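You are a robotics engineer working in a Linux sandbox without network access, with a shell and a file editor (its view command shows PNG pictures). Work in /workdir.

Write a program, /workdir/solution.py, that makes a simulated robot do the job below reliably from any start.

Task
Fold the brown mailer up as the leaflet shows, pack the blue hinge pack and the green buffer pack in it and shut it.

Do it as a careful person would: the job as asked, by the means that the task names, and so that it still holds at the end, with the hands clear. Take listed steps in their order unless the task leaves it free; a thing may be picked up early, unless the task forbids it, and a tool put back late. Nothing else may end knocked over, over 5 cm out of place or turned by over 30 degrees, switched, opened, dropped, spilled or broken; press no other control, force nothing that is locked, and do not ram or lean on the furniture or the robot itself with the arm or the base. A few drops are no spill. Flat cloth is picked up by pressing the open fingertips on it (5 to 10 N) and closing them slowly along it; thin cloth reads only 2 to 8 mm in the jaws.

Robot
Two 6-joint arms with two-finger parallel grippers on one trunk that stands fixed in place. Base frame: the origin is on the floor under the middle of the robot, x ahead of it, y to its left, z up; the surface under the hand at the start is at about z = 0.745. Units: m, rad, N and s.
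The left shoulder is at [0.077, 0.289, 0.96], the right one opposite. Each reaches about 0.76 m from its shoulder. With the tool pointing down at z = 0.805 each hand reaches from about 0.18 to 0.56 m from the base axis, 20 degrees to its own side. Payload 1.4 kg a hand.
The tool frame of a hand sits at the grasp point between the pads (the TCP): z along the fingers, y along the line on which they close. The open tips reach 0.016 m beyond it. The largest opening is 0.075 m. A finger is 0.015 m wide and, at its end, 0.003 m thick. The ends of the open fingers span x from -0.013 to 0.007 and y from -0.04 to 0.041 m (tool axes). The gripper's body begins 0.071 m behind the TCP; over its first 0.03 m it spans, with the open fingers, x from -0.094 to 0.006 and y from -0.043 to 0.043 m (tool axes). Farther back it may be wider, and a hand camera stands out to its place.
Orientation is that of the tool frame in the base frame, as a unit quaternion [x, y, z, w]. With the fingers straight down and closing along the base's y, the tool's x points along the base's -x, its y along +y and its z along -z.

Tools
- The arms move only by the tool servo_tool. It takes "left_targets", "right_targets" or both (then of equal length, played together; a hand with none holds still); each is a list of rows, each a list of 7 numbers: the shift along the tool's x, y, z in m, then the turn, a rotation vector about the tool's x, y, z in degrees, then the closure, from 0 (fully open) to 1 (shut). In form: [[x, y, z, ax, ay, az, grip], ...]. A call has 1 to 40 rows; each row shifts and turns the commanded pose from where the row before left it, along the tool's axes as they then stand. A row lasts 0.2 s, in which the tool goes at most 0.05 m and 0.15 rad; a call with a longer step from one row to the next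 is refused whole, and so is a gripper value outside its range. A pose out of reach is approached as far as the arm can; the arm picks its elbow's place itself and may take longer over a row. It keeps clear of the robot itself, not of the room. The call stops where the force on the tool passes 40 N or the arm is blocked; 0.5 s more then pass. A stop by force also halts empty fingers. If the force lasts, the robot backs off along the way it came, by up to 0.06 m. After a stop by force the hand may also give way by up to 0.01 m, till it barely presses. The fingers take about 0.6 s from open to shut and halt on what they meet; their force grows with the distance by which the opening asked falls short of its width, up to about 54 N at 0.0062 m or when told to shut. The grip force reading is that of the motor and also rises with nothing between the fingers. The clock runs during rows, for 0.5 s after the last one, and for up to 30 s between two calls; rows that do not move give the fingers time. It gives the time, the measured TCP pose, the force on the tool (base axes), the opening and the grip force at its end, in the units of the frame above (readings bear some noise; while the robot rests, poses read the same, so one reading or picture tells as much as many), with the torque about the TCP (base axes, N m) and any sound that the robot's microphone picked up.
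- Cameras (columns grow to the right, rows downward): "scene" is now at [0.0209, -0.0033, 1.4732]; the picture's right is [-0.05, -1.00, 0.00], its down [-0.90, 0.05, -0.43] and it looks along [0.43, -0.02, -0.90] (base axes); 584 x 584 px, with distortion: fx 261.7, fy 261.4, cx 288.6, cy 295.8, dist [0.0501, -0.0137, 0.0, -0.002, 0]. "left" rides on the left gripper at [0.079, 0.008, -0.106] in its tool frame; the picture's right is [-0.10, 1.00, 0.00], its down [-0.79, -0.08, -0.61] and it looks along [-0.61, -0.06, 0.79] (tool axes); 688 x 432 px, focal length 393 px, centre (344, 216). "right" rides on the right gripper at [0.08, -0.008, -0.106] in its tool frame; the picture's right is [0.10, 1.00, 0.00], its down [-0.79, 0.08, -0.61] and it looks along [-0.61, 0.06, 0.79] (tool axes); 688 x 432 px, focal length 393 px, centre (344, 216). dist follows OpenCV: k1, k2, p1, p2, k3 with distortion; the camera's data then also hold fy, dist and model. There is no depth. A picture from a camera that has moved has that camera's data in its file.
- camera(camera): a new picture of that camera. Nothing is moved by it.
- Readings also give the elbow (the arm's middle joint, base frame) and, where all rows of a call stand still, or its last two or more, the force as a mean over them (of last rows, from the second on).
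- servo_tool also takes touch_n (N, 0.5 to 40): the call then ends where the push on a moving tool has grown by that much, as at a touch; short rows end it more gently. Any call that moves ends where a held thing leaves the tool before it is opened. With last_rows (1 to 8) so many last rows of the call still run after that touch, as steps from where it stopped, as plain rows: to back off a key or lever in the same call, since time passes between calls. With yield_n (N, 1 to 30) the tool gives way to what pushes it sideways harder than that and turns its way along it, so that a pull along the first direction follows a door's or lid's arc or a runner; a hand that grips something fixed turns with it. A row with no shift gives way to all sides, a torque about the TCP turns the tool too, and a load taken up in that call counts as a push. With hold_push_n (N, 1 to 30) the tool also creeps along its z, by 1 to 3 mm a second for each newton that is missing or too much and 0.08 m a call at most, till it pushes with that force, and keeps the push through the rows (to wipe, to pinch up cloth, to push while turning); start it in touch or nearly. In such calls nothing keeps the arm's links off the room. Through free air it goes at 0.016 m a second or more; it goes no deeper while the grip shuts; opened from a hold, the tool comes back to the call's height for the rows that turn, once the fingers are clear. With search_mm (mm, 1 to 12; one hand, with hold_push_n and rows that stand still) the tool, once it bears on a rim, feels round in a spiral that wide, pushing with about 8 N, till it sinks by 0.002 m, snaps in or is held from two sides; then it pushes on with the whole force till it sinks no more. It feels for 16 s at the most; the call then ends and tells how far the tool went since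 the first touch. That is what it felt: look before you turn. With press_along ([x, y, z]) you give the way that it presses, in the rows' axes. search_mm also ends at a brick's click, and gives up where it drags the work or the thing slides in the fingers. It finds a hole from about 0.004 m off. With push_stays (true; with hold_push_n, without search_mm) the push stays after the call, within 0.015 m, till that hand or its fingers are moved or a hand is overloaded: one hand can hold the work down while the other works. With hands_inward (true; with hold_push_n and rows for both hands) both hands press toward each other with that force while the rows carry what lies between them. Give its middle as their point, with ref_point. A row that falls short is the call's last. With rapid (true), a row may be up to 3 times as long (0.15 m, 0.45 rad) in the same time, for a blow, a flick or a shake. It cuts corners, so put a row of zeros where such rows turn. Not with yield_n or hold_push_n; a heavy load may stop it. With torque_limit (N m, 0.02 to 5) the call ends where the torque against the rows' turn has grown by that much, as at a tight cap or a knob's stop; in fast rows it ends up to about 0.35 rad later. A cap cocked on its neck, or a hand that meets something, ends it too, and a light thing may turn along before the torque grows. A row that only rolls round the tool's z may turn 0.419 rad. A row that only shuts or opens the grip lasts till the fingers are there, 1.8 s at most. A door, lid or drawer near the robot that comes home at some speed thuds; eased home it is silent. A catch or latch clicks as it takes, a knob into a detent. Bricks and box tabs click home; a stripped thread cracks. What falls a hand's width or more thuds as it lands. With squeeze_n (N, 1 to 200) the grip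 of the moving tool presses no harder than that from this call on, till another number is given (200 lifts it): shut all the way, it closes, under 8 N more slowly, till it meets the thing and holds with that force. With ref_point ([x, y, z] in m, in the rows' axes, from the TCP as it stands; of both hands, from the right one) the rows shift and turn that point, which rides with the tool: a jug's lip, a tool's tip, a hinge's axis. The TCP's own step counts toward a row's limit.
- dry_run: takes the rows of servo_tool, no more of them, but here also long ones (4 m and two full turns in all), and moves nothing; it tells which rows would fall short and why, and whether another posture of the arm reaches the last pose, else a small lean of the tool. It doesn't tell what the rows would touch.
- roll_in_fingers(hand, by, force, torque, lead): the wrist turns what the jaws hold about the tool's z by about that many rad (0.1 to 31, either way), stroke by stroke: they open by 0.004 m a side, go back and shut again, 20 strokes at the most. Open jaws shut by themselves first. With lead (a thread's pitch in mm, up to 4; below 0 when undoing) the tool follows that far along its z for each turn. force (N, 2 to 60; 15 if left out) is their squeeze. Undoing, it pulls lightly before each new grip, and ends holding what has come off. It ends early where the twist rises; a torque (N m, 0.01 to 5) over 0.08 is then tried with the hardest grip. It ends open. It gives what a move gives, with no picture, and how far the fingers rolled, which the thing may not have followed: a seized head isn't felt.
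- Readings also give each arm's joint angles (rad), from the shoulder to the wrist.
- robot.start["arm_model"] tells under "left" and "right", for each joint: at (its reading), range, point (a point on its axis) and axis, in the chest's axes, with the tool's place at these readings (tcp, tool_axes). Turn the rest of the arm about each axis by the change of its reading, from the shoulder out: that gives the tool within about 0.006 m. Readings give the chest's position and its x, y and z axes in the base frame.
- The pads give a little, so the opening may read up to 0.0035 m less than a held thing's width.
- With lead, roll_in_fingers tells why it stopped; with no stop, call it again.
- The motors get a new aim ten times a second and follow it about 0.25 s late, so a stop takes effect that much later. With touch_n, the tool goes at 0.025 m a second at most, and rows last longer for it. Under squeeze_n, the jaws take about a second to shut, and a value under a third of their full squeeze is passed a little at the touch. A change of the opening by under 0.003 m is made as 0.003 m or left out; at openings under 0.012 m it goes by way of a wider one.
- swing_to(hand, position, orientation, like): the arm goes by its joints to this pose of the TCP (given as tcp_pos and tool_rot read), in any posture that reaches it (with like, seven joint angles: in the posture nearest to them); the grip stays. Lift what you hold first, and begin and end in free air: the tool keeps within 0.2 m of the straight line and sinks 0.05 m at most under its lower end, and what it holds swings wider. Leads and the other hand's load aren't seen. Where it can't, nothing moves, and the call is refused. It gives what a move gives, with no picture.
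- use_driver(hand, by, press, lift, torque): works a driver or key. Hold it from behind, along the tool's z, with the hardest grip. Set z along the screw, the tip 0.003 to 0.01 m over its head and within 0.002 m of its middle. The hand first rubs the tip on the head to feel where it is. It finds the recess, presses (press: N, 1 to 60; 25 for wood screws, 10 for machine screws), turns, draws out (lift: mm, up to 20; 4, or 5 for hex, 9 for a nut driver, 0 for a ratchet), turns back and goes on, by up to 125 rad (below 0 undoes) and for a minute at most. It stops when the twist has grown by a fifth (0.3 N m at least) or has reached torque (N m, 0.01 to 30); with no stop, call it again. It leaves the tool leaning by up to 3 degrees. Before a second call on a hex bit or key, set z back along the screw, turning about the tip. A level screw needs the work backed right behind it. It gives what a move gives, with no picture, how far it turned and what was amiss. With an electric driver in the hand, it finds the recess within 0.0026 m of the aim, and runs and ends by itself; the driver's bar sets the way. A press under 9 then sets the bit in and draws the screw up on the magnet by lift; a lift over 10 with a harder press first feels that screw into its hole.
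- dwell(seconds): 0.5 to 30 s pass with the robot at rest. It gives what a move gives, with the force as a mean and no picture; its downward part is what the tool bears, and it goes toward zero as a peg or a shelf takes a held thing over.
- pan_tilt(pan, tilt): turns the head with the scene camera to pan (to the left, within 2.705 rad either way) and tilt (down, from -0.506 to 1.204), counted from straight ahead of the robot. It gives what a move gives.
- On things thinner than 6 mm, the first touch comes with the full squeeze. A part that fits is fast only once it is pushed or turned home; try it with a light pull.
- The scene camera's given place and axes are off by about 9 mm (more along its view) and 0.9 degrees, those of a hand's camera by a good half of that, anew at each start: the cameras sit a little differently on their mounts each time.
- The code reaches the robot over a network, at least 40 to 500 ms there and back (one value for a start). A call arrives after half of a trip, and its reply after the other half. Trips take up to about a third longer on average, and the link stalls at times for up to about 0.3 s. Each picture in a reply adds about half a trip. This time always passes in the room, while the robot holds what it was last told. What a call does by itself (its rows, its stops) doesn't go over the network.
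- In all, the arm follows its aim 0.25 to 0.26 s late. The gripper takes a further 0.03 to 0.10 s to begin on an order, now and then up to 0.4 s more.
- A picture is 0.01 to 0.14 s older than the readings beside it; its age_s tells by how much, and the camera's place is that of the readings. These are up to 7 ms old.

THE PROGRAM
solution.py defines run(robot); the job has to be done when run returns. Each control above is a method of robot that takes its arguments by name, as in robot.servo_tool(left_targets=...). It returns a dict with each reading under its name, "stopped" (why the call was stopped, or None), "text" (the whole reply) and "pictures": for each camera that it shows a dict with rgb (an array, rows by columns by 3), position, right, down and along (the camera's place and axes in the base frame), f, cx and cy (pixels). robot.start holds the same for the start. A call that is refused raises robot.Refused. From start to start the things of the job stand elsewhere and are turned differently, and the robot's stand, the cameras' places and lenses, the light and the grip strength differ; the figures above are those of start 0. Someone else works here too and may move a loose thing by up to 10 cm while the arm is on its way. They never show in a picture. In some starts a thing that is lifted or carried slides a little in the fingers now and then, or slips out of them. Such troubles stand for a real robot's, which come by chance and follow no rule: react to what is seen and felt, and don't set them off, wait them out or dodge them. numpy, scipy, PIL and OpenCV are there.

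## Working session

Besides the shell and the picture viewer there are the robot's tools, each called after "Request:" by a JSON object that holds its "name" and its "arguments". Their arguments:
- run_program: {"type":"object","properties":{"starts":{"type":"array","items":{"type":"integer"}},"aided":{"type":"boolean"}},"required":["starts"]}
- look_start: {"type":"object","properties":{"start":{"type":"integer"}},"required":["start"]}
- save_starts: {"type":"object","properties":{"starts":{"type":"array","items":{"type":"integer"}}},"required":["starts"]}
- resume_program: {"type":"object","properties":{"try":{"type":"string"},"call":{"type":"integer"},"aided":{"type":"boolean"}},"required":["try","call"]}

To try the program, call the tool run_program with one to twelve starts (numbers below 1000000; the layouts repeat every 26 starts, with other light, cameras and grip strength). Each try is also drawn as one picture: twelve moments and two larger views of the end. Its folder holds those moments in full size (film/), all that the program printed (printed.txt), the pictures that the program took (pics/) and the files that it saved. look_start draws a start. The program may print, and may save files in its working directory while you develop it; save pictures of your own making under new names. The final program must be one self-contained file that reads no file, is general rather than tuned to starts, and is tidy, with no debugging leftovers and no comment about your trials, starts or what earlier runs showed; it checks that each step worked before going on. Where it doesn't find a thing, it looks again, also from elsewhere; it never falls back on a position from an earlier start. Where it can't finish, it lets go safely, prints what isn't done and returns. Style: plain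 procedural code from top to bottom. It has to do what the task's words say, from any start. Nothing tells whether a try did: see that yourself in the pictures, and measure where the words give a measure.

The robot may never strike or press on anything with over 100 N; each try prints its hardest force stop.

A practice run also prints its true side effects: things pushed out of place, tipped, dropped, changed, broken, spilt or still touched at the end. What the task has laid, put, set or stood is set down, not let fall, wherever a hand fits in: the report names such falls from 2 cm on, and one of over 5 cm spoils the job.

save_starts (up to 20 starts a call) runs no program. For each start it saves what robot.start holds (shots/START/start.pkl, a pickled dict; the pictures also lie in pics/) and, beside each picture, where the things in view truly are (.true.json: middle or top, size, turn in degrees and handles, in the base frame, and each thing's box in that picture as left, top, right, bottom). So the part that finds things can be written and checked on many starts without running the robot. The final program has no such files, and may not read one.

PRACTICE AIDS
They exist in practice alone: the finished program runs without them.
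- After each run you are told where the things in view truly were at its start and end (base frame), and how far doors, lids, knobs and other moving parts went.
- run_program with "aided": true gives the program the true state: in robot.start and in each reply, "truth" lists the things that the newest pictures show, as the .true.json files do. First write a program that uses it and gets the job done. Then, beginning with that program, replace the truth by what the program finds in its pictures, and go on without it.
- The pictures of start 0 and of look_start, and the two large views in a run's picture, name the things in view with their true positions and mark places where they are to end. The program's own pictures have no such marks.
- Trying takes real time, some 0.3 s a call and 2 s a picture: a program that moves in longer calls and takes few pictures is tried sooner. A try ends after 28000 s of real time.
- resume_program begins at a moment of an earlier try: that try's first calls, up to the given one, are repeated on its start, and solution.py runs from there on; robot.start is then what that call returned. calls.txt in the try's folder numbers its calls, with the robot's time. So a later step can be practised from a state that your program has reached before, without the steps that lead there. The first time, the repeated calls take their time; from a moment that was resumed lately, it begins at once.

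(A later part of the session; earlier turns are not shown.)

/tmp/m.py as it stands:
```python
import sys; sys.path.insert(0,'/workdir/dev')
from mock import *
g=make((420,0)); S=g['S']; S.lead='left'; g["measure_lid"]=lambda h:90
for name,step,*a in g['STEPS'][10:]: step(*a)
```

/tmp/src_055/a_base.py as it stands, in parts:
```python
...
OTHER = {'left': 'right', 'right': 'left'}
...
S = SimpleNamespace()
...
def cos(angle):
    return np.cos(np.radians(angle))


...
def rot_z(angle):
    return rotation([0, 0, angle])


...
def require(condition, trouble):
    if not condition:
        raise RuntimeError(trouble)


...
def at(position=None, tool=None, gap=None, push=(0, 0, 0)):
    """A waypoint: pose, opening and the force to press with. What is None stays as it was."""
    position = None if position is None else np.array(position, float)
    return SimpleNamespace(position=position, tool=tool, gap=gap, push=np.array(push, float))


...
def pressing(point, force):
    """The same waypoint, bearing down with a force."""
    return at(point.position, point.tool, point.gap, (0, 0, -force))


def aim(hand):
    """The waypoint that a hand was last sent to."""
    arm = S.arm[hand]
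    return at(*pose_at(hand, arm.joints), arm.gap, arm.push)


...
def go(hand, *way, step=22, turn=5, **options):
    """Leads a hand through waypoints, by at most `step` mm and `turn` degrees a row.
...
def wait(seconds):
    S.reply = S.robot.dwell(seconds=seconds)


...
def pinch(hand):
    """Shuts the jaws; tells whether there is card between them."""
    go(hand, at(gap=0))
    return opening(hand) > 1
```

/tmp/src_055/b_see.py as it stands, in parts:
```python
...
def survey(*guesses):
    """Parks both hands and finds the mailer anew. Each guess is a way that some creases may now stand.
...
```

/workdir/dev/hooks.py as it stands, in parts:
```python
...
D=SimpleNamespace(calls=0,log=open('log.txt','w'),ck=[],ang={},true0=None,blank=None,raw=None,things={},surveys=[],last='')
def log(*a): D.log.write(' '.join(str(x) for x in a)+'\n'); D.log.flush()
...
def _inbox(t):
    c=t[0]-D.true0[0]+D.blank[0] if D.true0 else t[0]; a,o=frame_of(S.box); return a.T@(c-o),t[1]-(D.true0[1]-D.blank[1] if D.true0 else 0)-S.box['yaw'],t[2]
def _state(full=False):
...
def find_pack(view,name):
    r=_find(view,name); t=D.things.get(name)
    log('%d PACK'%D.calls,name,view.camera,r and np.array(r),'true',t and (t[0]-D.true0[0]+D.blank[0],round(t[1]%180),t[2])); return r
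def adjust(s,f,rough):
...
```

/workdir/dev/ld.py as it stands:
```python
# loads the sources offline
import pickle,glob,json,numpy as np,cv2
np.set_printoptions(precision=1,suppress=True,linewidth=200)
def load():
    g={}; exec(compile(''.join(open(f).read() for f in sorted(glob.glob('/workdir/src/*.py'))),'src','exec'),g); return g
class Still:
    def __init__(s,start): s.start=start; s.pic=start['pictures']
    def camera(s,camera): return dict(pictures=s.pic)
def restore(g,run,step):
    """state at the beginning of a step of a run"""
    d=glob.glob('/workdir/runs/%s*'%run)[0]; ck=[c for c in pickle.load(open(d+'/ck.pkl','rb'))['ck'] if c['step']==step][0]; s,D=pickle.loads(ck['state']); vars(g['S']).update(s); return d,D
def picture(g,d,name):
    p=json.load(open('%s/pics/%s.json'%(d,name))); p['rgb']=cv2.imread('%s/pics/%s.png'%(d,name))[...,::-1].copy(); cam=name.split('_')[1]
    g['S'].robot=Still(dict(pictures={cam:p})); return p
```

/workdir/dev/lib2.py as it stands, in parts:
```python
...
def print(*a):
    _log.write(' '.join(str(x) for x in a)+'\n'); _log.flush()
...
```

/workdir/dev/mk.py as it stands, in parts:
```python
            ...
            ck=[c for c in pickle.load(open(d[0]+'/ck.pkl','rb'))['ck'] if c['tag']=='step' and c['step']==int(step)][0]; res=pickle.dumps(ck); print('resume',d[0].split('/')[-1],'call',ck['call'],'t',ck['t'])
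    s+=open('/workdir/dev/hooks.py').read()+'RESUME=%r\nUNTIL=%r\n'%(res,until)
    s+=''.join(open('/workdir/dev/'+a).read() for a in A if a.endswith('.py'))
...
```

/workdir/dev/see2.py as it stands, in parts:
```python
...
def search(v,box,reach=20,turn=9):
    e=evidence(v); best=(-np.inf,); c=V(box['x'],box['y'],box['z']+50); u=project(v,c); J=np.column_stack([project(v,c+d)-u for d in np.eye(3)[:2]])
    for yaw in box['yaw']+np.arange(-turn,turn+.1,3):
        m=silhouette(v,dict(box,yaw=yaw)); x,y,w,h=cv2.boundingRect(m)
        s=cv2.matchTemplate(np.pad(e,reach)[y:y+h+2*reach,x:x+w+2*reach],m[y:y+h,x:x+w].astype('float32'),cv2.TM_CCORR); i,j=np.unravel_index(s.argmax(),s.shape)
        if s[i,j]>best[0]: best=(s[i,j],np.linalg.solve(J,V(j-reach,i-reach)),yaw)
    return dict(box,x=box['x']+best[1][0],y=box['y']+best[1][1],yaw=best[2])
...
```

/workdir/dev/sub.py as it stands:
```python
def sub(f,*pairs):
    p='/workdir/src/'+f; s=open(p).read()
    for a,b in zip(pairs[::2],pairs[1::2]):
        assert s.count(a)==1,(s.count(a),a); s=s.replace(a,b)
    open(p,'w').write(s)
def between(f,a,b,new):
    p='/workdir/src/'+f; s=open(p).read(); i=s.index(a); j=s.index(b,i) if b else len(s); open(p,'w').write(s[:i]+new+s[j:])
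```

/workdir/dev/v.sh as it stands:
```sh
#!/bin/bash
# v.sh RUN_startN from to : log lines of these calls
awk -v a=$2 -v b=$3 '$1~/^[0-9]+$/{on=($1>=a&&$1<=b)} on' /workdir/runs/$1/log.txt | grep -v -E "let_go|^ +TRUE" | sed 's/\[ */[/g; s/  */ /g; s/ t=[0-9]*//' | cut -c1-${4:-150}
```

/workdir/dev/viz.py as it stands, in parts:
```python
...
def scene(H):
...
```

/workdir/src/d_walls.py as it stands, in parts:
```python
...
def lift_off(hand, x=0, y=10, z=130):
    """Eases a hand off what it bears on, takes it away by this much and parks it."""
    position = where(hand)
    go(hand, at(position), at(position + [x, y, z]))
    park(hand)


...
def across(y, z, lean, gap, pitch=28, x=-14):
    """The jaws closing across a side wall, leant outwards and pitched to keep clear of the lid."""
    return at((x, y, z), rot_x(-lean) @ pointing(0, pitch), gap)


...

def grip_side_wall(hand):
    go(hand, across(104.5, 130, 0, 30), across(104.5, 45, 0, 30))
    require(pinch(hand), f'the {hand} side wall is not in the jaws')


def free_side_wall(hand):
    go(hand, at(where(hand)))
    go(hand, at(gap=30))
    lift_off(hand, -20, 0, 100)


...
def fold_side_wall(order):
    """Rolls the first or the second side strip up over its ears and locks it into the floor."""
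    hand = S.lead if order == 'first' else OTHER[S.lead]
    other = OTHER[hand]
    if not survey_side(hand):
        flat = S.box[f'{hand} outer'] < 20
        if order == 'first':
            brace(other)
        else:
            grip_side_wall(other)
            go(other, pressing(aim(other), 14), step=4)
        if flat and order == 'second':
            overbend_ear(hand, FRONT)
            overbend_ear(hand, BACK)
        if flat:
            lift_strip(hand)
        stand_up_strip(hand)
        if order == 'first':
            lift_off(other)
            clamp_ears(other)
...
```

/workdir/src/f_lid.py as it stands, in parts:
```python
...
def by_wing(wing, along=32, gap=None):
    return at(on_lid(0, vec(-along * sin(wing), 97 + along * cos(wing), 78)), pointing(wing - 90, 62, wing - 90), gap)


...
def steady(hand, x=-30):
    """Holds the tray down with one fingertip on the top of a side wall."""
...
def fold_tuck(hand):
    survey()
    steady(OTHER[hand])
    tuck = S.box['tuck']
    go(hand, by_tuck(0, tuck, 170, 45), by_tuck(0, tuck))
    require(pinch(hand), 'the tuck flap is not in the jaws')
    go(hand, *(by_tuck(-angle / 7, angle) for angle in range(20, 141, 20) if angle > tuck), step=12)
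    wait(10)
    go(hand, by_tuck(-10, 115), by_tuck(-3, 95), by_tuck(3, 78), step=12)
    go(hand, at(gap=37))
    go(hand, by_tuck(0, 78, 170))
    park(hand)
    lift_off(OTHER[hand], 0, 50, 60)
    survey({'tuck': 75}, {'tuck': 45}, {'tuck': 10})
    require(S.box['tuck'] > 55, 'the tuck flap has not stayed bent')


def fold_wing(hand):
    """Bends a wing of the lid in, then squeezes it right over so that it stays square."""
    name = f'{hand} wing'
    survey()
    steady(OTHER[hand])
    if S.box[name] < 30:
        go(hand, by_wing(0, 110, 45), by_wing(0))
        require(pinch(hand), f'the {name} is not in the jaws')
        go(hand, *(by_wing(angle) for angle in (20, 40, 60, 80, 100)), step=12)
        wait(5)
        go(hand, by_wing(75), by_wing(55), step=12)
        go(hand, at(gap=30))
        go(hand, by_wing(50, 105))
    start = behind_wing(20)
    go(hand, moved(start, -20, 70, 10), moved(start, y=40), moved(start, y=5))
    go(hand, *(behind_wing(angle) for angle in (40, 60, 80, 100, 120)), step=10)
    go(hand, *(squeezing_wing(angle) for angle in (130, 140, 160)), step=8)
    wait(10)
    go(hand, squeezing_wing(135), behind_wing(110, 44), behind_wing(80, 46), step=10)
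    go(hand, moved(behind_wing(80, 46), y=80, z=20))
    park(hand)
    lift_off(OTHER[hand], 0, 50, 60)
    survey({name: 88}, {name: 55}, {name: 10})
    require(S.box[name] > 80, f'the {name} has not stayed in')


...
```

Request:
{"name": "resume_program", "arguments": {"try": "055_start6", "call": 330, "aided": true}}

```text
start 6: the program ran to its end; ended at 1159 s after 136 calls; force stops 0; side effects: none; picture: runs/056_start6/film.png
truly, at the start (base frame, m): brown mailer middle [0.375, -0.075, 0.746], turned -90.0 degrees; blue hinge pack middle [0.377, 0.276, 0.755], turned -119.0 degrees; brown mailer inside top [0.379, -0.075, 0.748], turned -90.0 degrees; green buffer pack middle [0.406, -0.422, 0.754], turned -82.0 degrees; brown mailer left front ear middle [0.276, 0.06, 0.746], turned to -0.0 degrees (shut 90.0, open 0.0); brown mailer left outer wall middle [0.375, 0.067, 0.746], turned to 0.0 degrees (shut 90.0, open 0.0); brown mailer left wall top middle [0.375, 0.105, 0.746], turned to 0.0 degrees (shut 90.0, open 0.0); brown mailer left inner wall middle [0.375, 0.142, 0.746], turned to 0.0 degrees (shut 90.0, open 0.0); brown mailer left back ear middle [0.474, 0.06, 0.746], turned to 0.0 degrees (shut 90.0, open 0.0); brown mailer front wall middle [0.275, -0.075, 0.746], turned to 0.0 degrees (shut 90.0, open 0.0); brown mailer back wall middle [0.476, -0.075, 0.746], turned to -0.0 degrees (shut 90.0, open 0.0); brown mailer left lid wing middle [0.576, 0.048, 0.746], turned to 0.0 degrees (shut 90.0, open 0.0); brown mailer right inner wall middle [0.375, -0.292, 0.746], turned to 0.0 degrees (shut 90.0, open 0.0); brown mailer right front ear middle [0.276, -0.21, 0.746], turned to -0.0 degrees (shut 90.0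, open 0.0); brown mailer lid middle [0.574, -0.075, 0.746], turned to 0.0 degrees (shut 90.0, open 0.0); brown mailer right wall top middle [0.375, -0.255, 0.746], turned to 0.0 degrees (shut 90.0, open 0.0)
truly, at the end (base frame, m): brown mailer left wall top middle [0.381, 0.124, 0.814], turned to 93.6 degrees (shut 90.0, open 0.0); brown mailer left outer wall middle [0.381, 0.127, 0.781], turned to 89.6 degrees (shut 90.0, open 0.0); brown mailer left inner wall middle [0.382, 0.12, 0.781], turned to 85.8 degrees (shut 90.0, open 0.0); brown mailer left lid wing middle [0.383, 0.114, 0.787], turned to 93.5 degrees (shut 90.0, open 0.0); brown mailer right wall top middle [0.418, -0.083, 0.814], turned to 93.6 degrees (shut 90.0, open 0.0); brown mailer right outer wall middle [0.419, -0.087, 0.781], turned to 89.6 degrees (shut 90.0, open 0.0); brown mailer right inner wall middle [0.418, -0.08, 0.781], turned to 85.8 degrees (shut 90.0, open 0.0); brown mailer right lid wing middle [0.417, -0.076, 0.787], turned to 89.1 degrees (shut 90.0, open 0.0); brown mailer lid middle [0.4, 0.02, 0.812], turned to 90.9 degrees (shut 90.0, open 0.0); brown mailer front wall middle [0.334, 0.008, 0.78], turned to 89.2 degrees (shut 90.0, open 0.0)
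truly, parts that move: brown mailer left front ear turns from 90 (shut) to 0 (open) degrees: -0 at the start, -4 to 126.1 on the way, 89.6 at the end; brown mailer left outer wall turns from 90 (shut) to 0 (open) degrees: 0 at the start, -0.1 to 94.2 on the way, 89.6 at the end; brown mailer left wall top turns from 90 (shut) to 0 (open) degrees: 0 at the start, -0.3 to 94.4 on the way, 93.6 at the end; brown mailer left inner wall turns from 90 (shut) to 0 (open) degrees: 0 at the start, 0 to 110.7 on the way, 85.8 at the end; brown mailer left back ear turns from 90 (shut) to 0 (open) degrees: 0 at the start, -15.4 to 130.1 on the way, 89.6 at the end; brown mailer front wall turns from 90 (shut) to 0 (open) degrees: 0 at the start, 0 to 137.4 on the way, 89.2 at the end; brown mailer back wall turns from 90 (shut) to 0 (open) degrees: -0 at the start, -0.2 to 142.4 on the way, 91.1 at the end; brown mailer left lid wing turns from 90 (shut) to 0 (open) degrees: 0 at the start, -3.5 to 157.3 on the way, 93.5 at the end
```

```bash
cd /workdir; dev/v.sh 056_start6 331 470 140 | grep -v -E "park|lift_off|steady:4"
```

```text
333 SURVEY fold_tuck:1 at 414 1 -0.3 moved -0 -0 q=0.86 miss=1289 extra=0 F=88 B=89 Lid=1 
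335 r steady:5 [-32 111 68] e [-2 2 -1] 1 F [1 -1 9] op 12 | box [-4 3 0] 0 
336 r steady:7 [-40 114 59] e [-10 5 -10] 3 F [2 0 23] op 13 | box [-4 3 0] 0 
337 l fold_tuck:4 [65 65 235] e [-2 -1 5] 0 F [2 1 0] op 46 | box [-4 3 0] 0 
338 l fold_tuck:5 [65 65 234] e [-1 -1 4] 0 F [2 -1 1] op 2 | box [-4 3 0] 0 
339 l fold_tuck:6 [73 54 178] e [-10 -12 4] 3 F [-3 -3 1] op 3 | box [2 2 4] -3 Lid=-7 Tuck=127
340 wait 10 | box [2 3 4] -4 
341 l fold_tuck:8 [23 65 202] e [-5 -1 -1] 1 F [1 2 0] op 2 | box [-8 7 3] 1 Lid=2 Tuck=79
342 l fold_tuck:9 [24 65 202] e [-4 -1 0] 1 F [0 0 -1] op 37 | box [-8 7 0] 1 Tuck=76
343 l fold_tuck:10 [36 172 211] e [0 2 6] 1 F [0 -1 -1] op 37 | box [-8 7 0] 1 
 ! 345 ["right hand out of reach, approached as far as the arm can: row 7 (row 7: the arm would meet the robot's body; short by 0.009 m and 
349 SURVEY fold_tuck:13 at 411 6 1.4 moved -3 4 q=0.89 miss=1339 extra=3 F=88 B=89 Lid=1 Tuck=76 
== STEP 11 fold_wing left call 349
352 SURVEY fold_wing:3 at 411 6 1.3 moved 0 0 q=0.89 miss=1328 extra=0 F=88 B=89 Lid=1 Tuck=76 
354 r steady:5 [-31 108 68] e [-1 -1 -1] 1 F [-2 -1 11] op 12 | box [-4 2 0] -0 
355 r steady:7 [-38 111 59] e [-8 2 -10] 2 F [1 0 23] op 13 | box [-4 2 0] -0 rT=90
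356 l fold_wing:6 [66 129 151] e [-1 0 3] 0 F [1 1 0] op 45 | box [-4 2 0] -0 
357 l fold_wing:7 [65 128 151] e [-1 -1 3] 0 F [1 2 0] op 2 | box [-4 2 0] -0 
358 l fold_wing:8 [38 82 177] e [3 -9 29] 5 F [-10 14 13] op 7 | box [-8 -1 14] 3 TILT 7 Lid=3 Tuck=74 lW=83 rI=86 rT=94
359 wait 5 | box [-8 -2 14] 3 TILT 7 
360 l fold_wing:10 [40 114 154] e [-1 -2 6] 2 F [-4 1 1] op 2 | box [-9 -2 1] 4 Lid=-2 Tuck=76 lW=52
361 l fold_wing:11 [40 115 152] e [0 -1 4] 0 F [-1 0 1] op 30 | box [-9 -2 0] 4 lW=47
362 l fold_wing:12 [-14 164 155] e [0 0 7] 1 F [1 -1 -1] op 30 | box [-9 -2 0] 4 
363 l fold_wing:14 [76 135 142] e [-1 1 2] 0 F [1 1 0] op 39 | box [-9 -2 0] 4 
364 l fold_wing:15 [67 98 137] e [11 16 -3] 4 F [-1 5 0] op 39 | box [-8 -2 4] 4 Lid=6
365 l fold_wing:16 [65 69 138] e [5 6 -2] 3 F [-1 1 0] op 17 | box [-8 -2 1] 4 
366 wait 10 | box [-8 -2 1] 4 
367 l fold_wing:18 [61 106 144] e [5 1 4] 1 F [1 -1 0] op 47 | box [-13 1 0] 6 Lid=4
368 l fold_wing:19 [55 186 163] e [-1 2 3] 0 F [-2 -1 0] op 47 | box [-13 1 0] 6 Lid=1
374 SURVEY fold_wing:22 at 401 4 7.6 moved -10 -2 q=0.88 miss=1365 extra=0 F=88 B=91 Lid=1 Tuck=76 lW=47 
374 FAILED the left wing has not stayed in
383 SURVEY fold_wing:3 at 401 4 7.6 moved 0 0 q=0.86 miss=1354 extra=0 F=88 B=91 Lid=1 Tuck=76 lW=47 
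385 r steady:5 [-31 109 68] e [-1 0 -1] 1 F [1 0 9] op 12 | box [-4 3 0] -1 
386 r steady:7 [-39 111 59] e [-9 2 -10] 2 F [0 0 23] op 13 | box [-4 3 0] -1 
387 l fold_wing:14 [75 133 143] e [-2 -2 3] 0 F [3 2 -1] op 39 | box [-4 3 0] -1 
388 l fold_wing:15 [52 86 138] e [-4 4 -2] 2 F [-3 2 1] op 39 | box [-3 3 1] -1 Lid=-2 lW=115
389 l fold_wing:16 [61 69 138] e [2 6 -2] 2 F [-2 2 1] op 17 | box [-3 3 1] -1 lW=157
390 wait 10 | box [-3 2 1] -1 
391 l fold_wing:18 [58 105 144] e [1 1 4] 0 F [0 0 -1] op 47 | box [-3 2 0] -1 Lid=0 lW=94
392 l fold_wing:19 [55 187 162] e [-2 2 2] 0 F [-3 -2 1] op 47 | box [-3 2 0] -1 
398 SURVEY fold_wing:22 at 401 3 7.0 moved 0 -1 q=0.91 miss=1352 extra=1 F=88 B=89 Lid=1 Tuck=76 lW=91 
== STEP 12 fold_wing right call 398
401 SURVEY fold_wing:3 at 401 4 6.9 moved 0 0 q=0.89 miss=1352 extra=1 F=88 B=89 Lid=1 Tuck=76 lW=91 
403 l steady:5 [-37 114 67] e [-7 5 -2] 2 F [-1 2 11] op 12 | box [-4 2 0] 0 
404 l steady:7 [-45 118 59] e [-15 9 -10] 4 F [0 1 24] op 13 | box [-4 2 0] 0 lI=88 lT=93
405 r fold_wing:6 [66 128 153] e [0 -1 5] 1 F [3 0 0] op 44 | box [-4 2 0] 0 lI=86
406 r fold_wing:7 [65 127 152] e [-2 -2 4] 1 F [2 0 0] op 2 | box [-4 2 0] 0 
407 r fold_wing:8 [39 81 168] e [4 -10 20] 5 F [-5 -13 9] op 5 | box [-3 3 10] 0 TILT 5 Lid=2 rW=86
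408 wait 5 | box [-3 4 9] 0 TILT 5 
409 r fold_wing:10 [43 110 155] e [2 -5 7] 2 F [-1 -1 -1] op 2 | box [-4 3 2] 0 rW=55
410 r fold_wing:11 [43 112 153] e [2 -4 5] 2 F [-1 0 0] op 30 | box [-4 3 0] 0 rW=50
411 r fold_wing:12 [-13 162 151] e [1 -3 3] 2 F [2 1 0] op 30 | box [-4 3 1] 0 
412 r fold_wing:14 [78 132 143] e [1 -3 3] 1 F [4 -1 -1] op 39 | box [-4 3 1] 0 
413 r fold_wing:15 [56 88 138] e [0 6 -2] 2 F [3 -2 -1] op 39 | box [-4 3 1] 0 Lid=-2 rW=107
414 r fold_wing:16 [62 72 139] e [3 9 -1] 2 F [-3 -3 0] op 16 | box [-2 4 1] 0 Lid=0 rW=149
415 wait 10 | box [-1 4 1] 1 
416 r fold_wing:18 [57 101 143] e [0 -4 3] 2 F [-2 1 -1] op 47 | box [-1 4 0] 1 rW=89
417 r fold_wing:19 [59 182 165] e [2 -3 5] 2 F [-4 2 -1] op 47 | box [-1 4 0] 1 
423 SURVEY fold_wing:22 at 404 6 7.7 moved 2 2 q=0.86 miss=1381 extra=5 F=88 B=90 Lid=1 Tuck=76 lW=91 rW=86 
== STEP 13 tip_lid right call 423
426 SURVEY tip_lid:2 at 404 5 7.8 moved 0 -0 q=0.86 miss=1403 extra=0 F=88 B=90 Lid=1 Tuck=76 lW=91 rW=86 
428 l steady:5 [8 115 66] e [-7 6 -3] 2 F [0 0 8] op 12 | box [-3 2 0] 0 
429 l steady:7 [2 118 58] e [-13 9 -11] 4 F [-2 0 25] op 13 | box [-3 2 0] 0 
430 r tip_lid:5 [104 23 174] e [18 -7 6] 6 F [-5 0 -1] op 0 | box [-3 2 0] 0 
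431 r tip_lid:6 [-25 29 114] e [-2 -1 -1] 1 F [3 1 2] op 0 | box [-3 2 0] 0 Lid=67
432 wait 10 | box [-3 2 0] 0 
433 r tip_lid:8 [11 118 204] e [-2 -2 0] 1 F [3 0 0] op 0 | box [-3 2 0] 0 Lid=41
439 SURVEY measure_lid:2 at 403 6 8.0 moved -0 0 q=0.90 miss=335 extra=0 F=88 B=93 Lid=36 Tuck=76 lW=91 rW=86 
440 l measure_lid:3 [-2 240 161] e [-2 0 1] 0 F [-3 0 -1] op 75 | box [-3 2 0] -0 
442 LID 39 true 40.7
== STEP 14 shut_lid right call 442
445 SURVEY shut_lid:2 at 404 6 7.9 moved 0 0 q=0.91 miss=341 extra=0 F=88 B=93 Lid=39 Tuck=76 lW=91 rW=86 
447 l steady:5 [-12 114 66] e [-7 5 -3] 2 F [-1 1 8] op 12 | box [-3 2 0] 0 
448 l steady:7 [-17 119 59] e [-12 10 -10] 3 F [1 1 24] op 13 | box [-3 2 0] 0 
449 r shut_lid:5 [13 19 222] e [-1 -3 5] 1 F [-2 -3 -2] op 57 | box [-3 2 0] 0 
450 r shut_lid:6 [-32 20 144] e [-2 -2 3] 1 F [0 -1 1] op 57 | box [-3 2 0] 0 Lid=51 Tuck=75
451 r shut_lid:7 [-26 21 127] e [-2 -1 5] 1 F [-2 2 2] op 36 | box [-3 2 0] 0 B=89 Lid=56 Tuck=121
452 r shut_lid:8 [-32 21 99] e [5 -1 6] 3 F [-3 -2 3] op 40 | box [-3 2 0] 0 Lid=66 Tuck=125
453 r shut_lid:9 [-52 19 86] e [4 -3 -2] 2 F [-2 -2 2] op 59 | box [-3 2 0] 0 B=91 Lid=80 Tuck=98
454 r shut_lid:10 [-53 19 69] e [5 -3 -1] 2 F [0 2 12] op 59 | box [-3 2 0] 0 Lid=91 Tuck=89
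455 wait 25 | box [-3 2 0] 0 
456 r shut_lid:12 [-54 22 90] e [2 0 2] 2 F [0 0 0] op 59 | box [-3 2 0] 0 
463 SURVEY measure_lid:2 at 403 7 7.9 moved -0 1 q=0.88 miss=13 extra=0 F=88 B=93 Lid=38 Tuck=76 lW=91 rW=86 
464 l measure_lid:3 [-1 240 162] e [-1 0 2] 0 F [-2 0 0] op 75 | box [-3 1 0] 0 
466 LID 87 true 90.9
== END box [-3 1 0] 0 B=91 F=89 Lid=91 Tuck=89 lI=86 lO=90 lT=94 lW=94 lbe=90 lfe=90 rI=86 rO=90 rT=94 rW=89 rbe=90 rfe=90
```

```bash
cd /workdir; grep -h -E "fold_wing:8 |fold_tuck:6 " runs/054*/log.txt runs/055*/log.txt | sed 's/\[ */[/g; s/  */ /g; s/ t=[0-9]*//' | cut -c1-130; ls runs/056_start6/film
```

```text
348 l fold_tuck:6 [67 60 191] e [-2 -2 0] 1 F [-2 2 3] op 2 | box [3 -1 0] -1 B=87 Lid=-6 Tuck=104
366 l fold_wing:8 [35 93 151] e [0 1 3] 0 F [-1 2 0] op 2 | box [1 0 0] 0 B=89 Tuck=53 lW=99
390 r fold_wing:8 [33 92 152] e [-2 1 4] 1 F [-3 -1 2] op 2 | box [1 0 0] -0 B=88 Lid=2 rW=99
409 l fold_tuck:6 [63 59 190] e [-6 -3 -1] 2 F [-3 3 1] op 2 | box [0 -1 1] -2 B=86 Lid=-7 Tuck=104
427 l fold_wing:8 [35 92 151] e [0 1 3] 0 F [-2 3 0] op 2 | box [-1 1 0] -0 Tuck=55 lW=99
451 r fold_wing:8 [35 92 151] e [0 1 3] 0 F [-1 -3 2] op 2 | box [-1 0 0] 0 Tuck=53 rW=98
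343 l fold_tuck:6 [65 60 190] e [-5 -2 -1] 2 F [-4 0 0] op 2 | box [3 1 1] -2 B=86 Lid=-6 Tuck=104
361 l fold_wing:8 [34 93 151] e [0 2 3] 1 F [-1 3 1] op 2 | box [0 2 0] 0 B=89 Tuck=53 lW=99
385 r fold_wing:8 [35 92 149] e [0 0 1] 0 F [-5 -4 3] op 2 | box [0 2 0] -0 B=88 Lid=2 lI=87 rW=99
345 l fold_tuck:6 [66 59 193] e [-3 -3 2] 2 F [-3 0 2] op 2 | box [3 -1 1] -1 B=86 Lid=-8 Tuck=104
363 l fold_wing:8 [36 92 150] e [1 1 2] 0 F [-2 3 1] op 2 | box [1 0 0] 0 B=89 Tuck=54 lW=99
387 r fold_wing:8 [36 92 150] e [1 0 2] 0 F [-1 -3 1] op 2 | box [0 0 1] -0 Tuck=51 rW=99
350 l fold_tuck:6 [66 61 191] e [-3 -1 1] 1 F [-4 3 3] op 2 | box [1 -1 1] -1 B=86 Lid=-7 Tuck=106
368 l fold_wing:8 [32 90 144] e [-3 -2 -4] 1 F [-3 1 2] op 2 | box [1 -1 0] -0 B=89 Tuck=57 lW=99
392 r fold_wing:8 [37 98 150] e [2 7 2] 1 F [0 -3 0] op 2 | box [-1 -2 1] -2 Lid=-2 Tuck=50 rW=98
327 l fold_tuck:6 [65 60 190] e [-5 -2 -1] 1 F [-3 2 2] op 2 | box [-2 -4 1] -1 B=87 Lid=-7 Tuck=104
345 l fold_wing:8 [31 91 147] e [-4 -1 -1] 1 F [-2 2 1] op 2 | box [-4 -3 0] 0 lW=99
369 r fold_wing:8 [33 93 149] e [-1 2 1] 0 F [-1 -2 1] op 2 | box [-5 -4 0] -1 rW=98
338 l fold_tuck:6 [65 59 188] e [-4 -3 -3] 2 F [-2 2 2] op 2 | box [-2 2 1] -1 B=86 Lid=-6 Tuck=104
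356 l fold_wing:8 [34 91 151] e [-1 -1 3] 1 F [-2 2 1] op 2 | box [16 -14 0] 13 lW=86
00_0s.png
01_52s.png
02_101s.png
03_189s.png
04_309s.png
05_432s.png
06_668s.png
07_826s.png
08_902s.png
09_1009s.png
10_1071s.png
11_1159s.png
```

```bash
cd /workdir; cat > /tmp/e.py <<'E'
import sys; sys.path.insert(0,'/workdir/dev')
from sub import *
sub('d_walls.py','''def grip_side_wall(hand):
    go(hand, across(104.5, 130, 0, 30), across(104.5, 45, 0, 30))
    require(pinch(hand), f'the {hand} side wall is not in the jaws')
''','''def grip_side_wall(hand, force=0, x=-14):
    """Holds the tray by a finished side wall, bearing down with a force."""
    go(hand, across(104.5, 130, 0, 30, x=x), across(104.5, 45, 0, 30, x=x))
    require(pinch(hand), f'the {hand} side wall is not in the jaws')
    go(hand, pressing(aim(hand), force), step=4)
''','''            grip_side_wall(other)
            go(other, pressing(aim(other), 14), step=4)
''','''            grip_side_wall(other, 14)
''')
sub('f_lid.py','''    survey()
    steady(OTHER[hand])
    tuck =''','''    survey()
    grip_side_wall(OTHER[hand], 18, -36)
    tuck =''','''    lift_off(OTHER[hand], 0, 50, 60)
    survey({'tuck': 75}''','''    free_side_wall(OTHER[hand])
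    survey({'tuck': 75}''','''(20, 40, 60, 80, 100)), step=12)
        wait(5)
        go(hand, by_wing(75), by_wing(55), step=12)
        go(hand, at(gap=30))
        go(hand, by_wing(50, 105))''','''(20, 40, 60, 82)), step=12)
        wait(8)
        go(hand, by_wing(62), by_wing(45), step=12)
        go(hand, at(gap=30))
        go(hand, by_wing(40, 105))''','97 + along * cos(wing), 78)','97 + along * cos(wing), 72)',
"survey({name: 88}, {name: 55}, {name: 10})","survey({name: 88}, {name: 45}, {name: 10})")
E
python3 /tmp/e.py; python3 /tmp/m.py; python3 dev/mk.py 055_start6:10
```

```text
(420, 0) fold_tuck 6 left [ 83.  66. 175.] plate 142 hands 126 table 90 ik 0 7
(420, 0) fold_tuck 8 left [ 28.  66. 203.] plate 123 hands 114 table 100 ik 0 4
(420, 0) tip_lid 5 right [ 85.  30. 168.] plate 153 hands 152 table 154 ik 0 6
resume 055_start6 call 330 t 777.5
1561 lines
```

Request:
{"name": "resume_program", "arguments": {"try": "055_start6", "call": 330, "aided": true}}

```text
start 6: the program ran to its end; ended at 1112 s after 114 calls; force stops 0; side effects: none; picture: runs/057_start6/film.png
truly, at the start (base frame, m): brown mailer middle [0.375, -0.075, 0.746], turned -90.0 degrees; blue hinge pack middle [0.377, 0.276, 0.755], turned -119.0 degrees; brown mailer inside top [0.379, -0.075, 0.748], turned -90.0 degrees; green buffer pack middle [0.406, -0.422, 0.754], turned -82.0 degrees; brown mailer left front ear middle [0.276, 0.06, 0.746], turned to -0.0 degrees (shut 90.0, open 0.0); brown mailer left outer wall middle [0.375, 0.067, 0.746], turned to 0.0 degrees (shut 90.0, open 0.0); brown mailer left wall top middle [0.375, 0.105, 0.746], turned to 0.0 degrees (shut 90.0, open 0.0); brown mailer left inner wall middle [0.375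, 0.142, 0.746], turned to 0.0 degrees (shut 90.0, open 0.0); brown mailer left back ear middle [0.474, 0.06, 0.746], turned to 0.0 degrees (shut 90.0, open 0.0); brown mailer front wall middle [0.275, -0.075, 0.746], turned to 0.0 degrees (shut 90.0, open 0.0); brown mailer back wall middle [0.476, -0.075, 0.746], turned to -0.0 degrees (shut 90.0, open 0.0); brown mailer left lid wing middle [0.576, 0.048, 0.746], turned to 0.0 degrees (shut 90.0, open 0.0); brown mailer right inner wall middle [0.375, -0.292, 0.746], turned to 0.0 degrees (shut 90.0, open 0.0); brown mailer right front ear middle [0.276, -0.21, 0.746], turned to -0.0 degrees (shut 90.0, open 0.0); brown mailer lid middle [0.574, -0.075, 0.746], turned to 0.0 degrees (shut 90.0, open 0.0); brown mailer right wall top middle [0.375, -0.255, 0.746], turned to 0.0 degrees (shut 90.0, open 0.0)
truly, at the end (base frame, m): brown mailer left wall top middle [0.387, 0.185, 0.814], turned to 94.3 degrees (shut 90.0, open 0.0); brown mailer left outer wall middle [0.387, 0.188, 0.781], turned to 89.6 degrees (shut 90.0, open 0.0); brown mailer left lid wing middle [0.388, 0.178, 0.787], turned to 88.3 degrees (shut 90.0, open 0.0); brown mailer left inner wall middle [0.387, 0.182, 0.78], turned to 85.8 degrees (shut 90.0, open 0.0); brown mailer lid middle [0.395, 0.08, 0.812], turned to 90.9 degrees (shut 90.0, open 0.0); brown mailer front wall middle [0.328, 0.075, 0.78], turned to 89.3 degrees (shut 90.0, open 0.0); brown mailer right wall top middle [0.403, -0.025, 0.815], turned to 89.4 degrees (shut 90.0, open 0.0); brown mailer back wall middle [0.461, 0.085, 0.781], turned to 91.1 degrees (shut 90.0, open 0.0); brown mailer right outer wall middle [0.404, -0.028, 0.781], turned to 89.6 degrees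 (shut 90.0, open 0.0); brown mailer right inner wall middle [0.403, -0.021, 0.781], turned to 90.0 degrees (shut 90.0, open 0.0)
truly, parts that move: brown mailer left front ear turns from 90 (shut) to 0 (open) degrees: -0 at the start, -0 to -0 on the way, -0 at the end; brown mailer left outer wall turns from 90 (shut) to 0 (open) degrees: 0 at the start, 0 to 90.4 on the way, 89.6 at the end; brown mailer left wall top turns from 90 (shut) to 0 (open) degrees: 0 at the start, 0 to 94.8 on the way, 94.3 at the end; brown mailer left inner wall turns from 90 (shut) to 0 (open) degrees: 0 at the start, 0 to 93.1 on the way, 85.8 at the end; brown mailer left back ear turns from 90 (shut) to 0 (open) degrees: 0 at the start, 0 to 0 on the way, 0 at the end; brown mailer front wall turns from 90 (shut) to 0 (open) degrees: 0 at the start, 0 to 89.5 on the way, 89.3 at the end; brown mailer back wall turns from 90 (shut) to 0 (open) degrees: -0 at the start, -0 to 91.1 on the way, 91.1 at the end; brown mailer left lid wing turns from 90 (shut) to 0 (open) degrees: 0 at the start, -1.3 to 139.3 on the way, 88.3 at the end
```

```bash
cd /workdir; dev/v.sh 057_start6 331 470 140 | grep -v -E "park|lift_off|steady:4|wait|measure_lid:3"
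```

```text
333 SURVEY fold_tuck:1 at 414 1 -0.3 moved -0 -0 q=0.85 miss=1294 extra=5 F=88 B=89 Lid=1 
334 r grip_side_wall:2 [-36 107 44] e [0 2 -1] 0 F [1 0 0] op 30 | box [-4 3 0] 0 
335 r grip_side_wall:3 [-37 106 44] e [-1 1 -1] 0 F [1 0 3] op 9 | box [-5 -1 1] 0 
336 r grip_side_wall:4 [-42 105 40] e [-6 1 -5] 1 F [1 -1 18] op 9 | box [-5 -1 0] 0 
337 l fold_tuck:4 [65 66 234] e [-2 0 4] 0 F [3 0 0] op 46 | box [-5 -1 0] 0 
338 l fold_tuck:5 [64 65 233] e [-3 -1 3] 0 F [0 -2 0] op 2 | box [-5 -1 1] 0 
339 l fold_tuck:6 [75 58 175] e [-8 -8 1] 2 F [-4 -3 2] op 3 | box [-1 -2 3] -2 B=86 Lid=-9 Tuck=129
341 l fold_tuck:8 [20 64 201] e [-8 -2 -2] 3 F [1 2 0] op 2 | box [-6 0 2] 1 B=90 Lid=4 Tuck=76
342 l fold_tuck:9 [26 67 202] e [-3 1 -1] 1 F [1 -1 -1] op 37 | box [-6 0 0] 1 Lid=1
343 l fold_tuck:10 [36 171 209] e [1 1 4] 1 F [-2 -2 0] op 37 | box [-6 0 0] 1 
345 r free_side_wall:1 [-37 104 45] e [5 0 6] 1 F [3 1 -1] op 9 | box [-6 0 1] 1 
346 r free_side_wall:2 [-38 103 44] e [5 -1 5] 1 F [0 0 -1] op 30 | box [-6 0 0] 0 
351 SURVEY fold_tuck:13 at 412 -2 0.3 moved -2 -3 q=0.89 miss=1323 extra=0 F=88 B=89 Lid=1 Tuck=76 
== STEP 11 fold_wing left call 351
354 SURVEY fold_wing:3 at 412 -2 0.4 moved 0 -0 q=0.89 miss=1330 extra=0 F=88 B=89 Lid=1 Tuck=76 
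356 r steady:5 [-34 112 68] e [-4 3 -1] 1 F [1 -2 9] op 12 | box [-4 3 0] -0 
357 r steady:7 [-41 114 60] e [-11 5 -9] 3 F [2 0 23] op 13 | box [-4 3 0] -0 
358 l fold_wing:6 [65 129 146] e [-2 0 4] 0 F [2 0 0] op 44 | box [-4 3 0] -0 
359 l fold_wing:7 [65 130 146] e [-1 1 4] 0 F [0 1 0] op 2 | box [-4 3 1] -0 
360 l fold_wing:8 [36 103 147] e [1 2 5] 1 F [-2 5 2] op 2 | box [-4 2 1] -0 lW=81
362 l fold_wing:10 [44 120 145] e [0 0 3] 1 F [-1 0 2] op 2 | box [-4 2 0] 1 lW=45
363 l fold_wing:11 [44 120 145] e [0 0 3] 1 F [-1 0 0] op 30 | box [-4 2 0] 1 
364 l fold_wing:12 [0 177 148] e [1 0 6] 1 F [-1 -1 -2] op 30 | box [-4 2 0] 1 
365 l fold_wing:14 [76 136 141] e [-1 2 1] 0 F [3 1 0] op 39 | box [-4 2 0] 1 
366 l fold_wing:15 [58 91 138] e [2 9 -2] 2 F [-1 3 1] op 39 | box [-4 2 8] -0 TILT 4 lW=96
367 l fold_wing:16 [62 73 138] e [3 10 -2] 2 F [-2 4 0] op 18 | box [-3 1 9] -0 TILT 4 lW=139
369 l fold_wing:18 [56 106 142] e [0 1 2] 0 F [-2 -1 1] op 47 | box [-2 -1 0] -1 lW=83
370 l fold_wing:19 [55 186 162] e [-1 1 2] 0 F [-2 -1 0] op 47 | box [-2 -1 0] -1 
 ! 372 ["right hand out of reach, approached as far as the arm can: row 6 (row 6: the arm would meet the robot's body; short by 0.001 m and 
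376 SURVEY fold_wing:22 at 414 -5 -0.9 moved 2 -4 q=0.86 miss=1313 extra=0 F=88 B=90 Lid=1 Tuck=76 lW=83 
== STEP 12 fold_wing right call 376
379 SURVEY fold_wing:3 at 414 -5 -1.0 moved 0 -0 q=0.88 miss=1325 extra=0 F=88 B=90 Lid=1 Tuck=76 lW=83 
381 l steady:5 [-37 113 67] e [-7 4 -2] 2 F [-1 1 9] op 12 | box [-4 3 0] -0 
382 l steady:7 [-44 116 58] e [-14 7 -11] 4 F [1 1 23] op 13 | box [-4 3 0] -0 lI=86 lT=94
383 r fold_wing:6 [67 126 148] e [0 -3 6] 2 F [4 -1 0] op 45 | box [-4 3 0] -0 
384 r fold_wing:7 [65 126 148] e [-1 -3 6] 1 F [1 0 1] op 2 | box [-4 3 0] -0 
385 r fold_wing:8 [33 99 147] e [-2 -3 5] 2 F [-2 -2 -1] op 2 | box [-4 3 0] -0 Lid=2 rW=80
387 r fold_wing:10 [43 116 146] e [-1 -3 4] 2 F [-2 1 -1] op 2 | box [-3 3 1] -0 rW=44
388 r fold_wing:11 [44 116 147] e [0 -3 5] 2 F [-2 0 0] op 30 | box [-3 3 0] -0 
389 r fold_wing:12 [1 174 147] e [2 -3 5] 2 F [3 1 0] op 30 | box [-3 3 0] -0 
390 r fold_wing:14 [79 132 147] e [2 -2 7] 2 F [3 -1 -1] op 39 | box [-3 3 0] -0 
391 r fold_wing:15 [60 90 142] e [4 8 2] 2 F [-2 -2 1] op 39 | box [-3 3 1] 1 Lid=-2 rW=104
392 r fold_wing:16 [67 74 143] e [8 11 3] 3 F [-2 -5 0] op 17 | box [2 6 1] 3 Lid=1 rW=138
394 r fold_wing:18 [58 103 147] e [1 -1 7] 2 F [-2 0 0] op 47 | box [3 7 1] 4 rW=82
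395 r fold_wing:19 [56 183 166] e [0 -2 6] 2 F [-2 0 0] op 47 | box [3 7 1] 4 
401 SURVEY fold_wing:22 at 420 -2 2.4 moved 6 3 q=0.87 miss=1292 extra=0 F=88 B=91 Lid=1 Tuck=76 lW=83 rW=84 
== STEP 13 tip_lid right call 401
404 SURVEY tip_lid:2 at 420 -3 2.7 moved 0 -0 q=0.89 miss=1301 extra=5 F=88 B=91 Lid=1 Tuck=76 lW=83 rW=84 
406 l steady:5 [8 113 66] e [-7 4 -3] 2 F [0 0 7] op 12 | box [-3 4 0] 0 
407 l steady:7 [0 117 53] e [-15 8 -16] 4 F [1 -1 22] op 14 | box [-3 8 1] 0 
408 r tip_lid:5 [85 28 179] e [0 -2 10] 2 F [-5 -1 -1] op 0 | box [-3 8 1] 0 
409 r tip_lid:6 [-15 27 127] e [8 -3 11] 5 F [2 0 2] op 0 | box [-3 8 0] 0 Lid=56 lW=96 rT=90 rW=88
411 r tip_lid:8 [12 118 211] e [-1 -2 7] 2 F [1 -1 0] op 0 | box [-3 8 1] 0 Lid=35 lW=91
417 SURVEY measure_lid:2 at 401 64 2.3 moved -19 67 q=0.91 miss=986 extra=8 F=88 B=86 Lid=39 Tuck=76 lW=83 rW=84 
420 LID 37 true 30.4
== STEP 14 shut_lid right call 420
423 SURVEY shut_lid:2 at 401 64 2.2 moved -0 -0 q=0.87 miss=998 extra=1 F=88 B=87 Lid=37 Tuck=76 lW=83 rW=84 
425 l steady:5 [-10 110 72] e [-5 1 3] 1 F [-1 1 10] op 11 | box [-6 3 0] -0 lW=92
426 l steady:7 [-15 112 66] e [-10 3 -3] 3 F [-2 1 27] op 10 | box [-6 3 0] -0 
427 r shut_lid:5 [13 20 225] e [-1 -2 8] 2 F [-2 -4 -2] op 57 | box [-6 3 0] -0 
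428 r shut_lid:6 [-30 21 149] e [0 -1 8] 2 F [0 0 0] op 57 | box [-6 3 0] -0 Lid=47 Tuck=80 lW=94 rW=88
429 r shut_lid:7 [-20 24 132] e [4 2 11] 3 F [-1 2 2] op 36 | box [-6 3 0] -0 Tuck=126
430 r shut_lid:8 [-27 23 109] e [10 1 16] 5 F [-1 -2 3] op 38 | box [-6 3 0] -0 Lid=58 Tuck=132
431 r shut_lid:9 [-53 20 90] e [4 -2 2] 2 F [-2 -3 3] op 58 | box [-6 3 0] -0 Lid=79 Tuck=99 lT=94 lW=88
432 r shut_lid:10 [-54 20 70] e [4 -2 1] 2 F [-1 -1 10] op 58 | box [-6 3 0] -0 Lid=91 Tuck=89
434 r shut_lid:12 [-52 20 95] e [5 -2 7] 3 F [-1 0 -2] op 58 | box [-6 3 0] -0 
441 SURVEY measure_lid:2 at 401 64 2.5 moved 0 0 q=0.87 miss=0 extra=12 F=88 B=91 Lid=89 Tuck=76 lW=83 rW=84 
444 LID 87 true 90.9
== END box [-6 3 0] -1 B=91 F=89 Lid=91 Tuck=89 lI=86 lO=90 lT=94 lW=88 lbe=90 lfe=90 rI=90 rO=90 rT=89 rW=89 rbe=90 rfe=90
```

```bash
cd /workdir; cat > /tmp/c.py <<'E'
import sys; sys.path.insert(0,'/workdir/dev')
from ld import *
g=load(); S=g['S']
for d in sorted(glob.glob('/workdir/runs/05[45]*')):
    run=d.split('/')[-1]; d=glob.glob('/workdir/runs/'+run)[0]
    ck=[c for c in pickle.load(open(d+'/ck.pkl','rb'))['ck'] if c['step']==1][0]; s,D=pickle.loads(ck['state'])
    f=sorted(glob.glob(d+'/pics/*scene.json'))[2]; p=json.load(open(f)); A=np.column_stack([p['right'],p['down'],p['along']])
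    dp=s['scene'].position-np.array(p['position'])*1e3
    print(run,'dpos',dp,'cam',dp@A,'rot',g['rotation_vector'](A.T@s['scene'].axes),'blank err',np.array([s['box'][k] for k in 'xyz'])-D['true0'][0],round(s['box']['yaw']-D['true0'][1],2))
E
python3 /tmp/c.py; for d in runs/054* runs/055*; do grep -A1 "SURVEY fold_tuck:1 " $d/log.txt | tail -1 | cut -c1-40; done; ls runs/055_start6/pics | head -60 | tr '\n' ' '; cat shots/6/pics/*scene*.true.json | head -c 600
```

```text
054_start2 dpos [ 13.   -3.6 -27.1] cam [ 2.9  0.7 30.1] rot [ 0.6 -0.6 -1.2] blank err [ 9.2  2.9 -1.3] 0.76
054_start7 dpos [ 2.3 -7.4 -3.9] cam [7.5 0.  4.4] rot [ 0.7  0.1 -0.5] blank err [-3.9  1.  -1.4] 0.11
055_start0 dpos [0.5 3.4 0.2] cam [-3.4 -0.4 -0. ] rot [0.  1.2 0.9] blank err [ 4.2 -2.4 -1.6] -0.61
055_start1 dpos [  0.4  -1.  -20.5] cam [ 1.   8.4 18.7] rot [ 0.5 -1.3 -4.1] blank err [-1.4 18.  -1.2] 3.37
055_start12 dpos [  1.    5.9 -22.3] cam [-5.2  6.8 21.5] rot [-0.1  0.1  0.8] blank err [ 1.4 -0.7 -1.8] -0.34
055_start13 dpos [ 20.1   8.6 -19.1] cam [-5.4 -6.1 27.8] rot [0.2 1.9 0.6] blank err [ 18.2 -13.8  -1.7] -2.51
055_start5 dpos [ 4.9 -1.6 -4.7] cam [ 2.5 -1.5  6.3] rot [ 1.2 -0.3 -1.6] blank err [11.6  6.  -1.5] 1.43
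055_start6 dpos [-2.7 -3.9 -3.4] cam [4.1 3.7 1.8] rot [-0.2  1.3  2.4] blank err [  0.3 -12.9  -1.5] -2.03
      TRUE box [0 0 0] 0 B=89 F=89 lI=91
      TRUE box [-1  0  0] -1 B=89 F=89 l
      TRUE box [0 2 0] 0 B=89 F=89 lI=93
      TRUE box [1 0 0] -0 B=89 F=89 lI=9
      TRUE box [ 1 -1  0] 0 B=89 F=89 lI
      TRUE box [ 5 -3  0] 1 B=7 F=89 lI=
      TRUE box [-3 -4  0] -1 B=89 F=89 l
      TRUE box [-4  3  0] 0 B=89 F=89 lI
000_left.json 000_left.png 000_right.json 000_right.png 000_scene.json 000_scene.png 005_scene.json 005_scene.png 007_left.json 007_left.png 010_left.json 010_left.png 012_left.json 012_left.png 015_left.json 015_left.png 017_left.json 017_left.png 019_left.json 019_left.png 022_left.json 022_left.png 024_left.json 024_left.png 027_left.json 027_left.png 029_left.json 029_left.png 033_right.json 033_right.png 036_right.json 036_right.png 038_right.json 038_right.png 041_right.json 041_right.png 043_right.json 043_right.png 045_right.json 045_right.png 048_right.json 048_right.png 050_right.json 050_right.png 053_right.json 053_right.png 055_right.json 055_right.png 058_scene.json 058_scene.png 061_scene.json 061_scene.png 096_scene.json 096_scene.png 122_scene.json 122_scene.png 125_scene.json 125_scene.png 140_scene.json 140_scene.png {"time_s": 0.0, "things": [{"name": "brown mailer", "centre": [0.375, -0.075, 0.746], "size": [0.216, 0.133, 0.003], "yaw": -90.0, "tilt": 0, "foot_top_z": [0.745, 0.748], "box": [258, 290, 343, 342]}, {"name": "blue hinge pack", "centre": [0.377, 0.276, 0.755], "size": [0.055, 0.095, 0.021], "yaw": -119.0, "tilt": 0, "foot_top_z": [0.745, 0.766], "box": [147, 306, 188, 347]}, {"name": "brown mailer inside", "top": [0.379, -0.075, 0.748], "size": [0.172, 0.106], "yaw": -90.0}, {"name": "green buffer pack", "centre":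 [0.406, -0.422, 0.754], "size": [0.05, 0.075, 0.019], "yaw": -82.0, "tilt": 0,
```

```bash
cd /workdir; ls runs/057_start6/pics | tr '\n' ' '; ls runs/055_start5/pics | tail -22 | tr '\n' ' '; python3 - <<'E'
import cv2,glob,numpy as np
a=[cv2.imread(f) for f in (sorted(glob.glob('/workdir/runs/055_start5/pics/*left.png'))[-4:-2])]
cv2.imwrite('/tmp/m.png',np.hstack(a))
E
```

```text
378_scene.json 378_scene.png 381_scene.json 381_scene.png 400_scene.json 400_scene.png 403_scene.json 403_scene.png 426_scene.json 426_scene.png 429_scene.json 429_scene.png 452_scene.json 452_scene.png 455_scene.json 455_scene.png 468_scene.json 468_scene.png 470_left.json 470_left.png 474_scene.json 474_scene.png 493_scene.json 493_scene.png 495_left.json 495_left.png 402_scene.json 402_scene.png 405_scene.json 405_scene.png 427_scene.json 427_scene.png 430_scene.json 430_scene.png 432_left.json 432_left.png 457_scene.json 457_scene.png 459_left.json 459_left.png 469_scene.json 469_scene.png 471_left.json 471_left.png 490_scene.json 490_scene.png 492_left.json 492_left.png 
```

View /tmp/m.png

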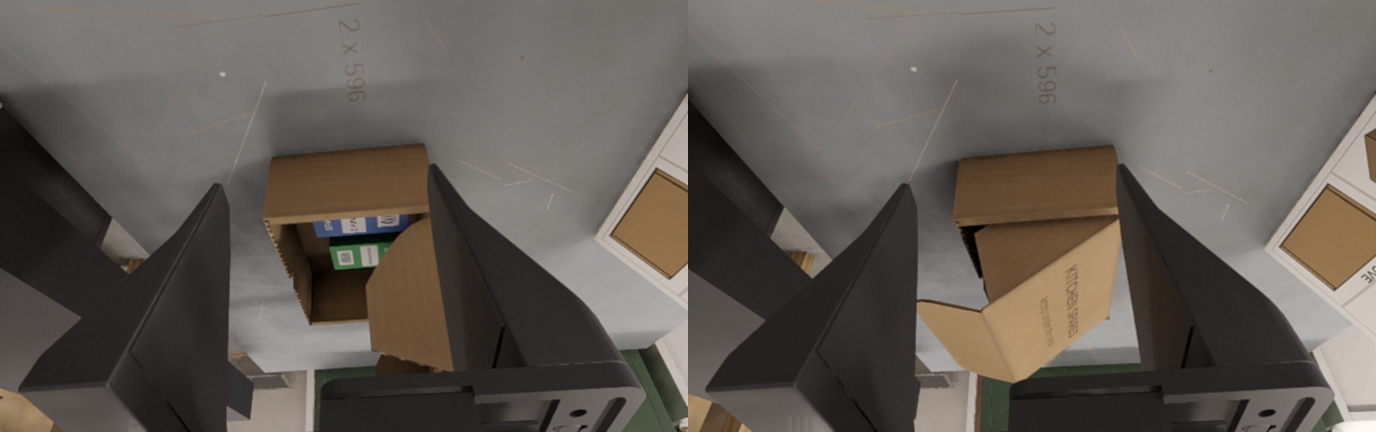

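```bash
cd /workdir; python3 - <<'E'
p='/workdir/dev/hooks.py'; s=open(p).read()
s=s.replace("c=t[0]-D.true0[0]+D.blank[0] if D.true0 else t[0];","c=rot_z(D.blank[1]-D.true0[1])@(t[0]-D.true0[0])+D.blank[0] if D.true0 else t[0];")
s=s.replace("(t[0]-D.true0[0]+D.blank[0],round(t[1]%180),t[2])","(rot_z(D.blank[1]-D.true0[1])@(t[0]-D.true0[0])+D.blank[0],round((t[1]+D.blank[1]-D.true0[1])%180),t[2])")
open(p,'w').write(s)
E
cat > /tmp/c.py <<'E'
import sys,re; sys.path.insert(0,'/workdir/dev')
from ld import *
g=load(); S=g['S']
for d in sorted(glob.glob('/workdir/runs/05[45]*')):
    run=d.split('/')[-1]
    ck=[c for c in pickle.load(open(d+'/ck.pkl','rb'))['ck'] if c['step']==10][0]; s,D=pickle.loads(ck['state']); vars(S).update(s)
    R=g['rot_z'](D['blank'][1]-D['true0'][1]); c=R@(D['raw'][0]-D['true0'][0])+D['blank'][0]; corr=c-(D['raw'][0]-D['true0'][0]+D['blank'][0])
    out=[]
    for l in open(d+'/log.txt'):
        m=re.search(r' ([lr]) grip_side_wall:2 \[(.*?)\].*box \[(.*?)\]',l)
        if m:
            p=[float(x) for x in m[2].split()]; b=[float(x) for x in m[3].split()]; sg=1 if m[1]=='l' else -1
            out.append('%s %.1f'%(m[1],104.5+sg*(b[1]+corr[1])-p[1]))
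    print(run,'survey err',(c-[S.box[k] for k in 'xyz'])[:2],'corr',corr[:2],'true wall - hand reading',out)
E
python3 /tmp/c.py
```

```text
054_start2 survey err [-0.1  0.8] corr [-0.3  0.4] true wall - hand reading ['l -0.1', 'l -1.1']
054_start7 survey err [-0.5  0.1] corr [ 0.1 -0. ] true wall - hand reading ['r -0.5', 'r -0.5']
055_start0 survey err [-0.2  0.8] corr [ 0.3 -0.9] true wall - hand reading ['l -1.4', 'l -3.4']
055_start1 survey err [0.6 0.1] corr [-0.9 -0.1] true wall - hand reading ['l 1.4', 'l 1.4']
055_start12 survey err [ 0.7 -1.7] corr [-0.7 -0.5] true wall - hand reading ['r -1.0', 'r -2.0']
055_start13 survey err [-0.9 -1. ] corr [-5.2  1.5] true wall - hand reading ['r -1.0', 'r 1.0']
055_start5 survey err [-1.1 -1.3] corr [2.1 2.8] true wall - hand reading ['r -0.3', 'r -2.3']
055_start6 survey err [-0.4  1.4] corr [ 3.2 -1.3] true wall - hand reading ['l -0.8', 'l -0.8']
```

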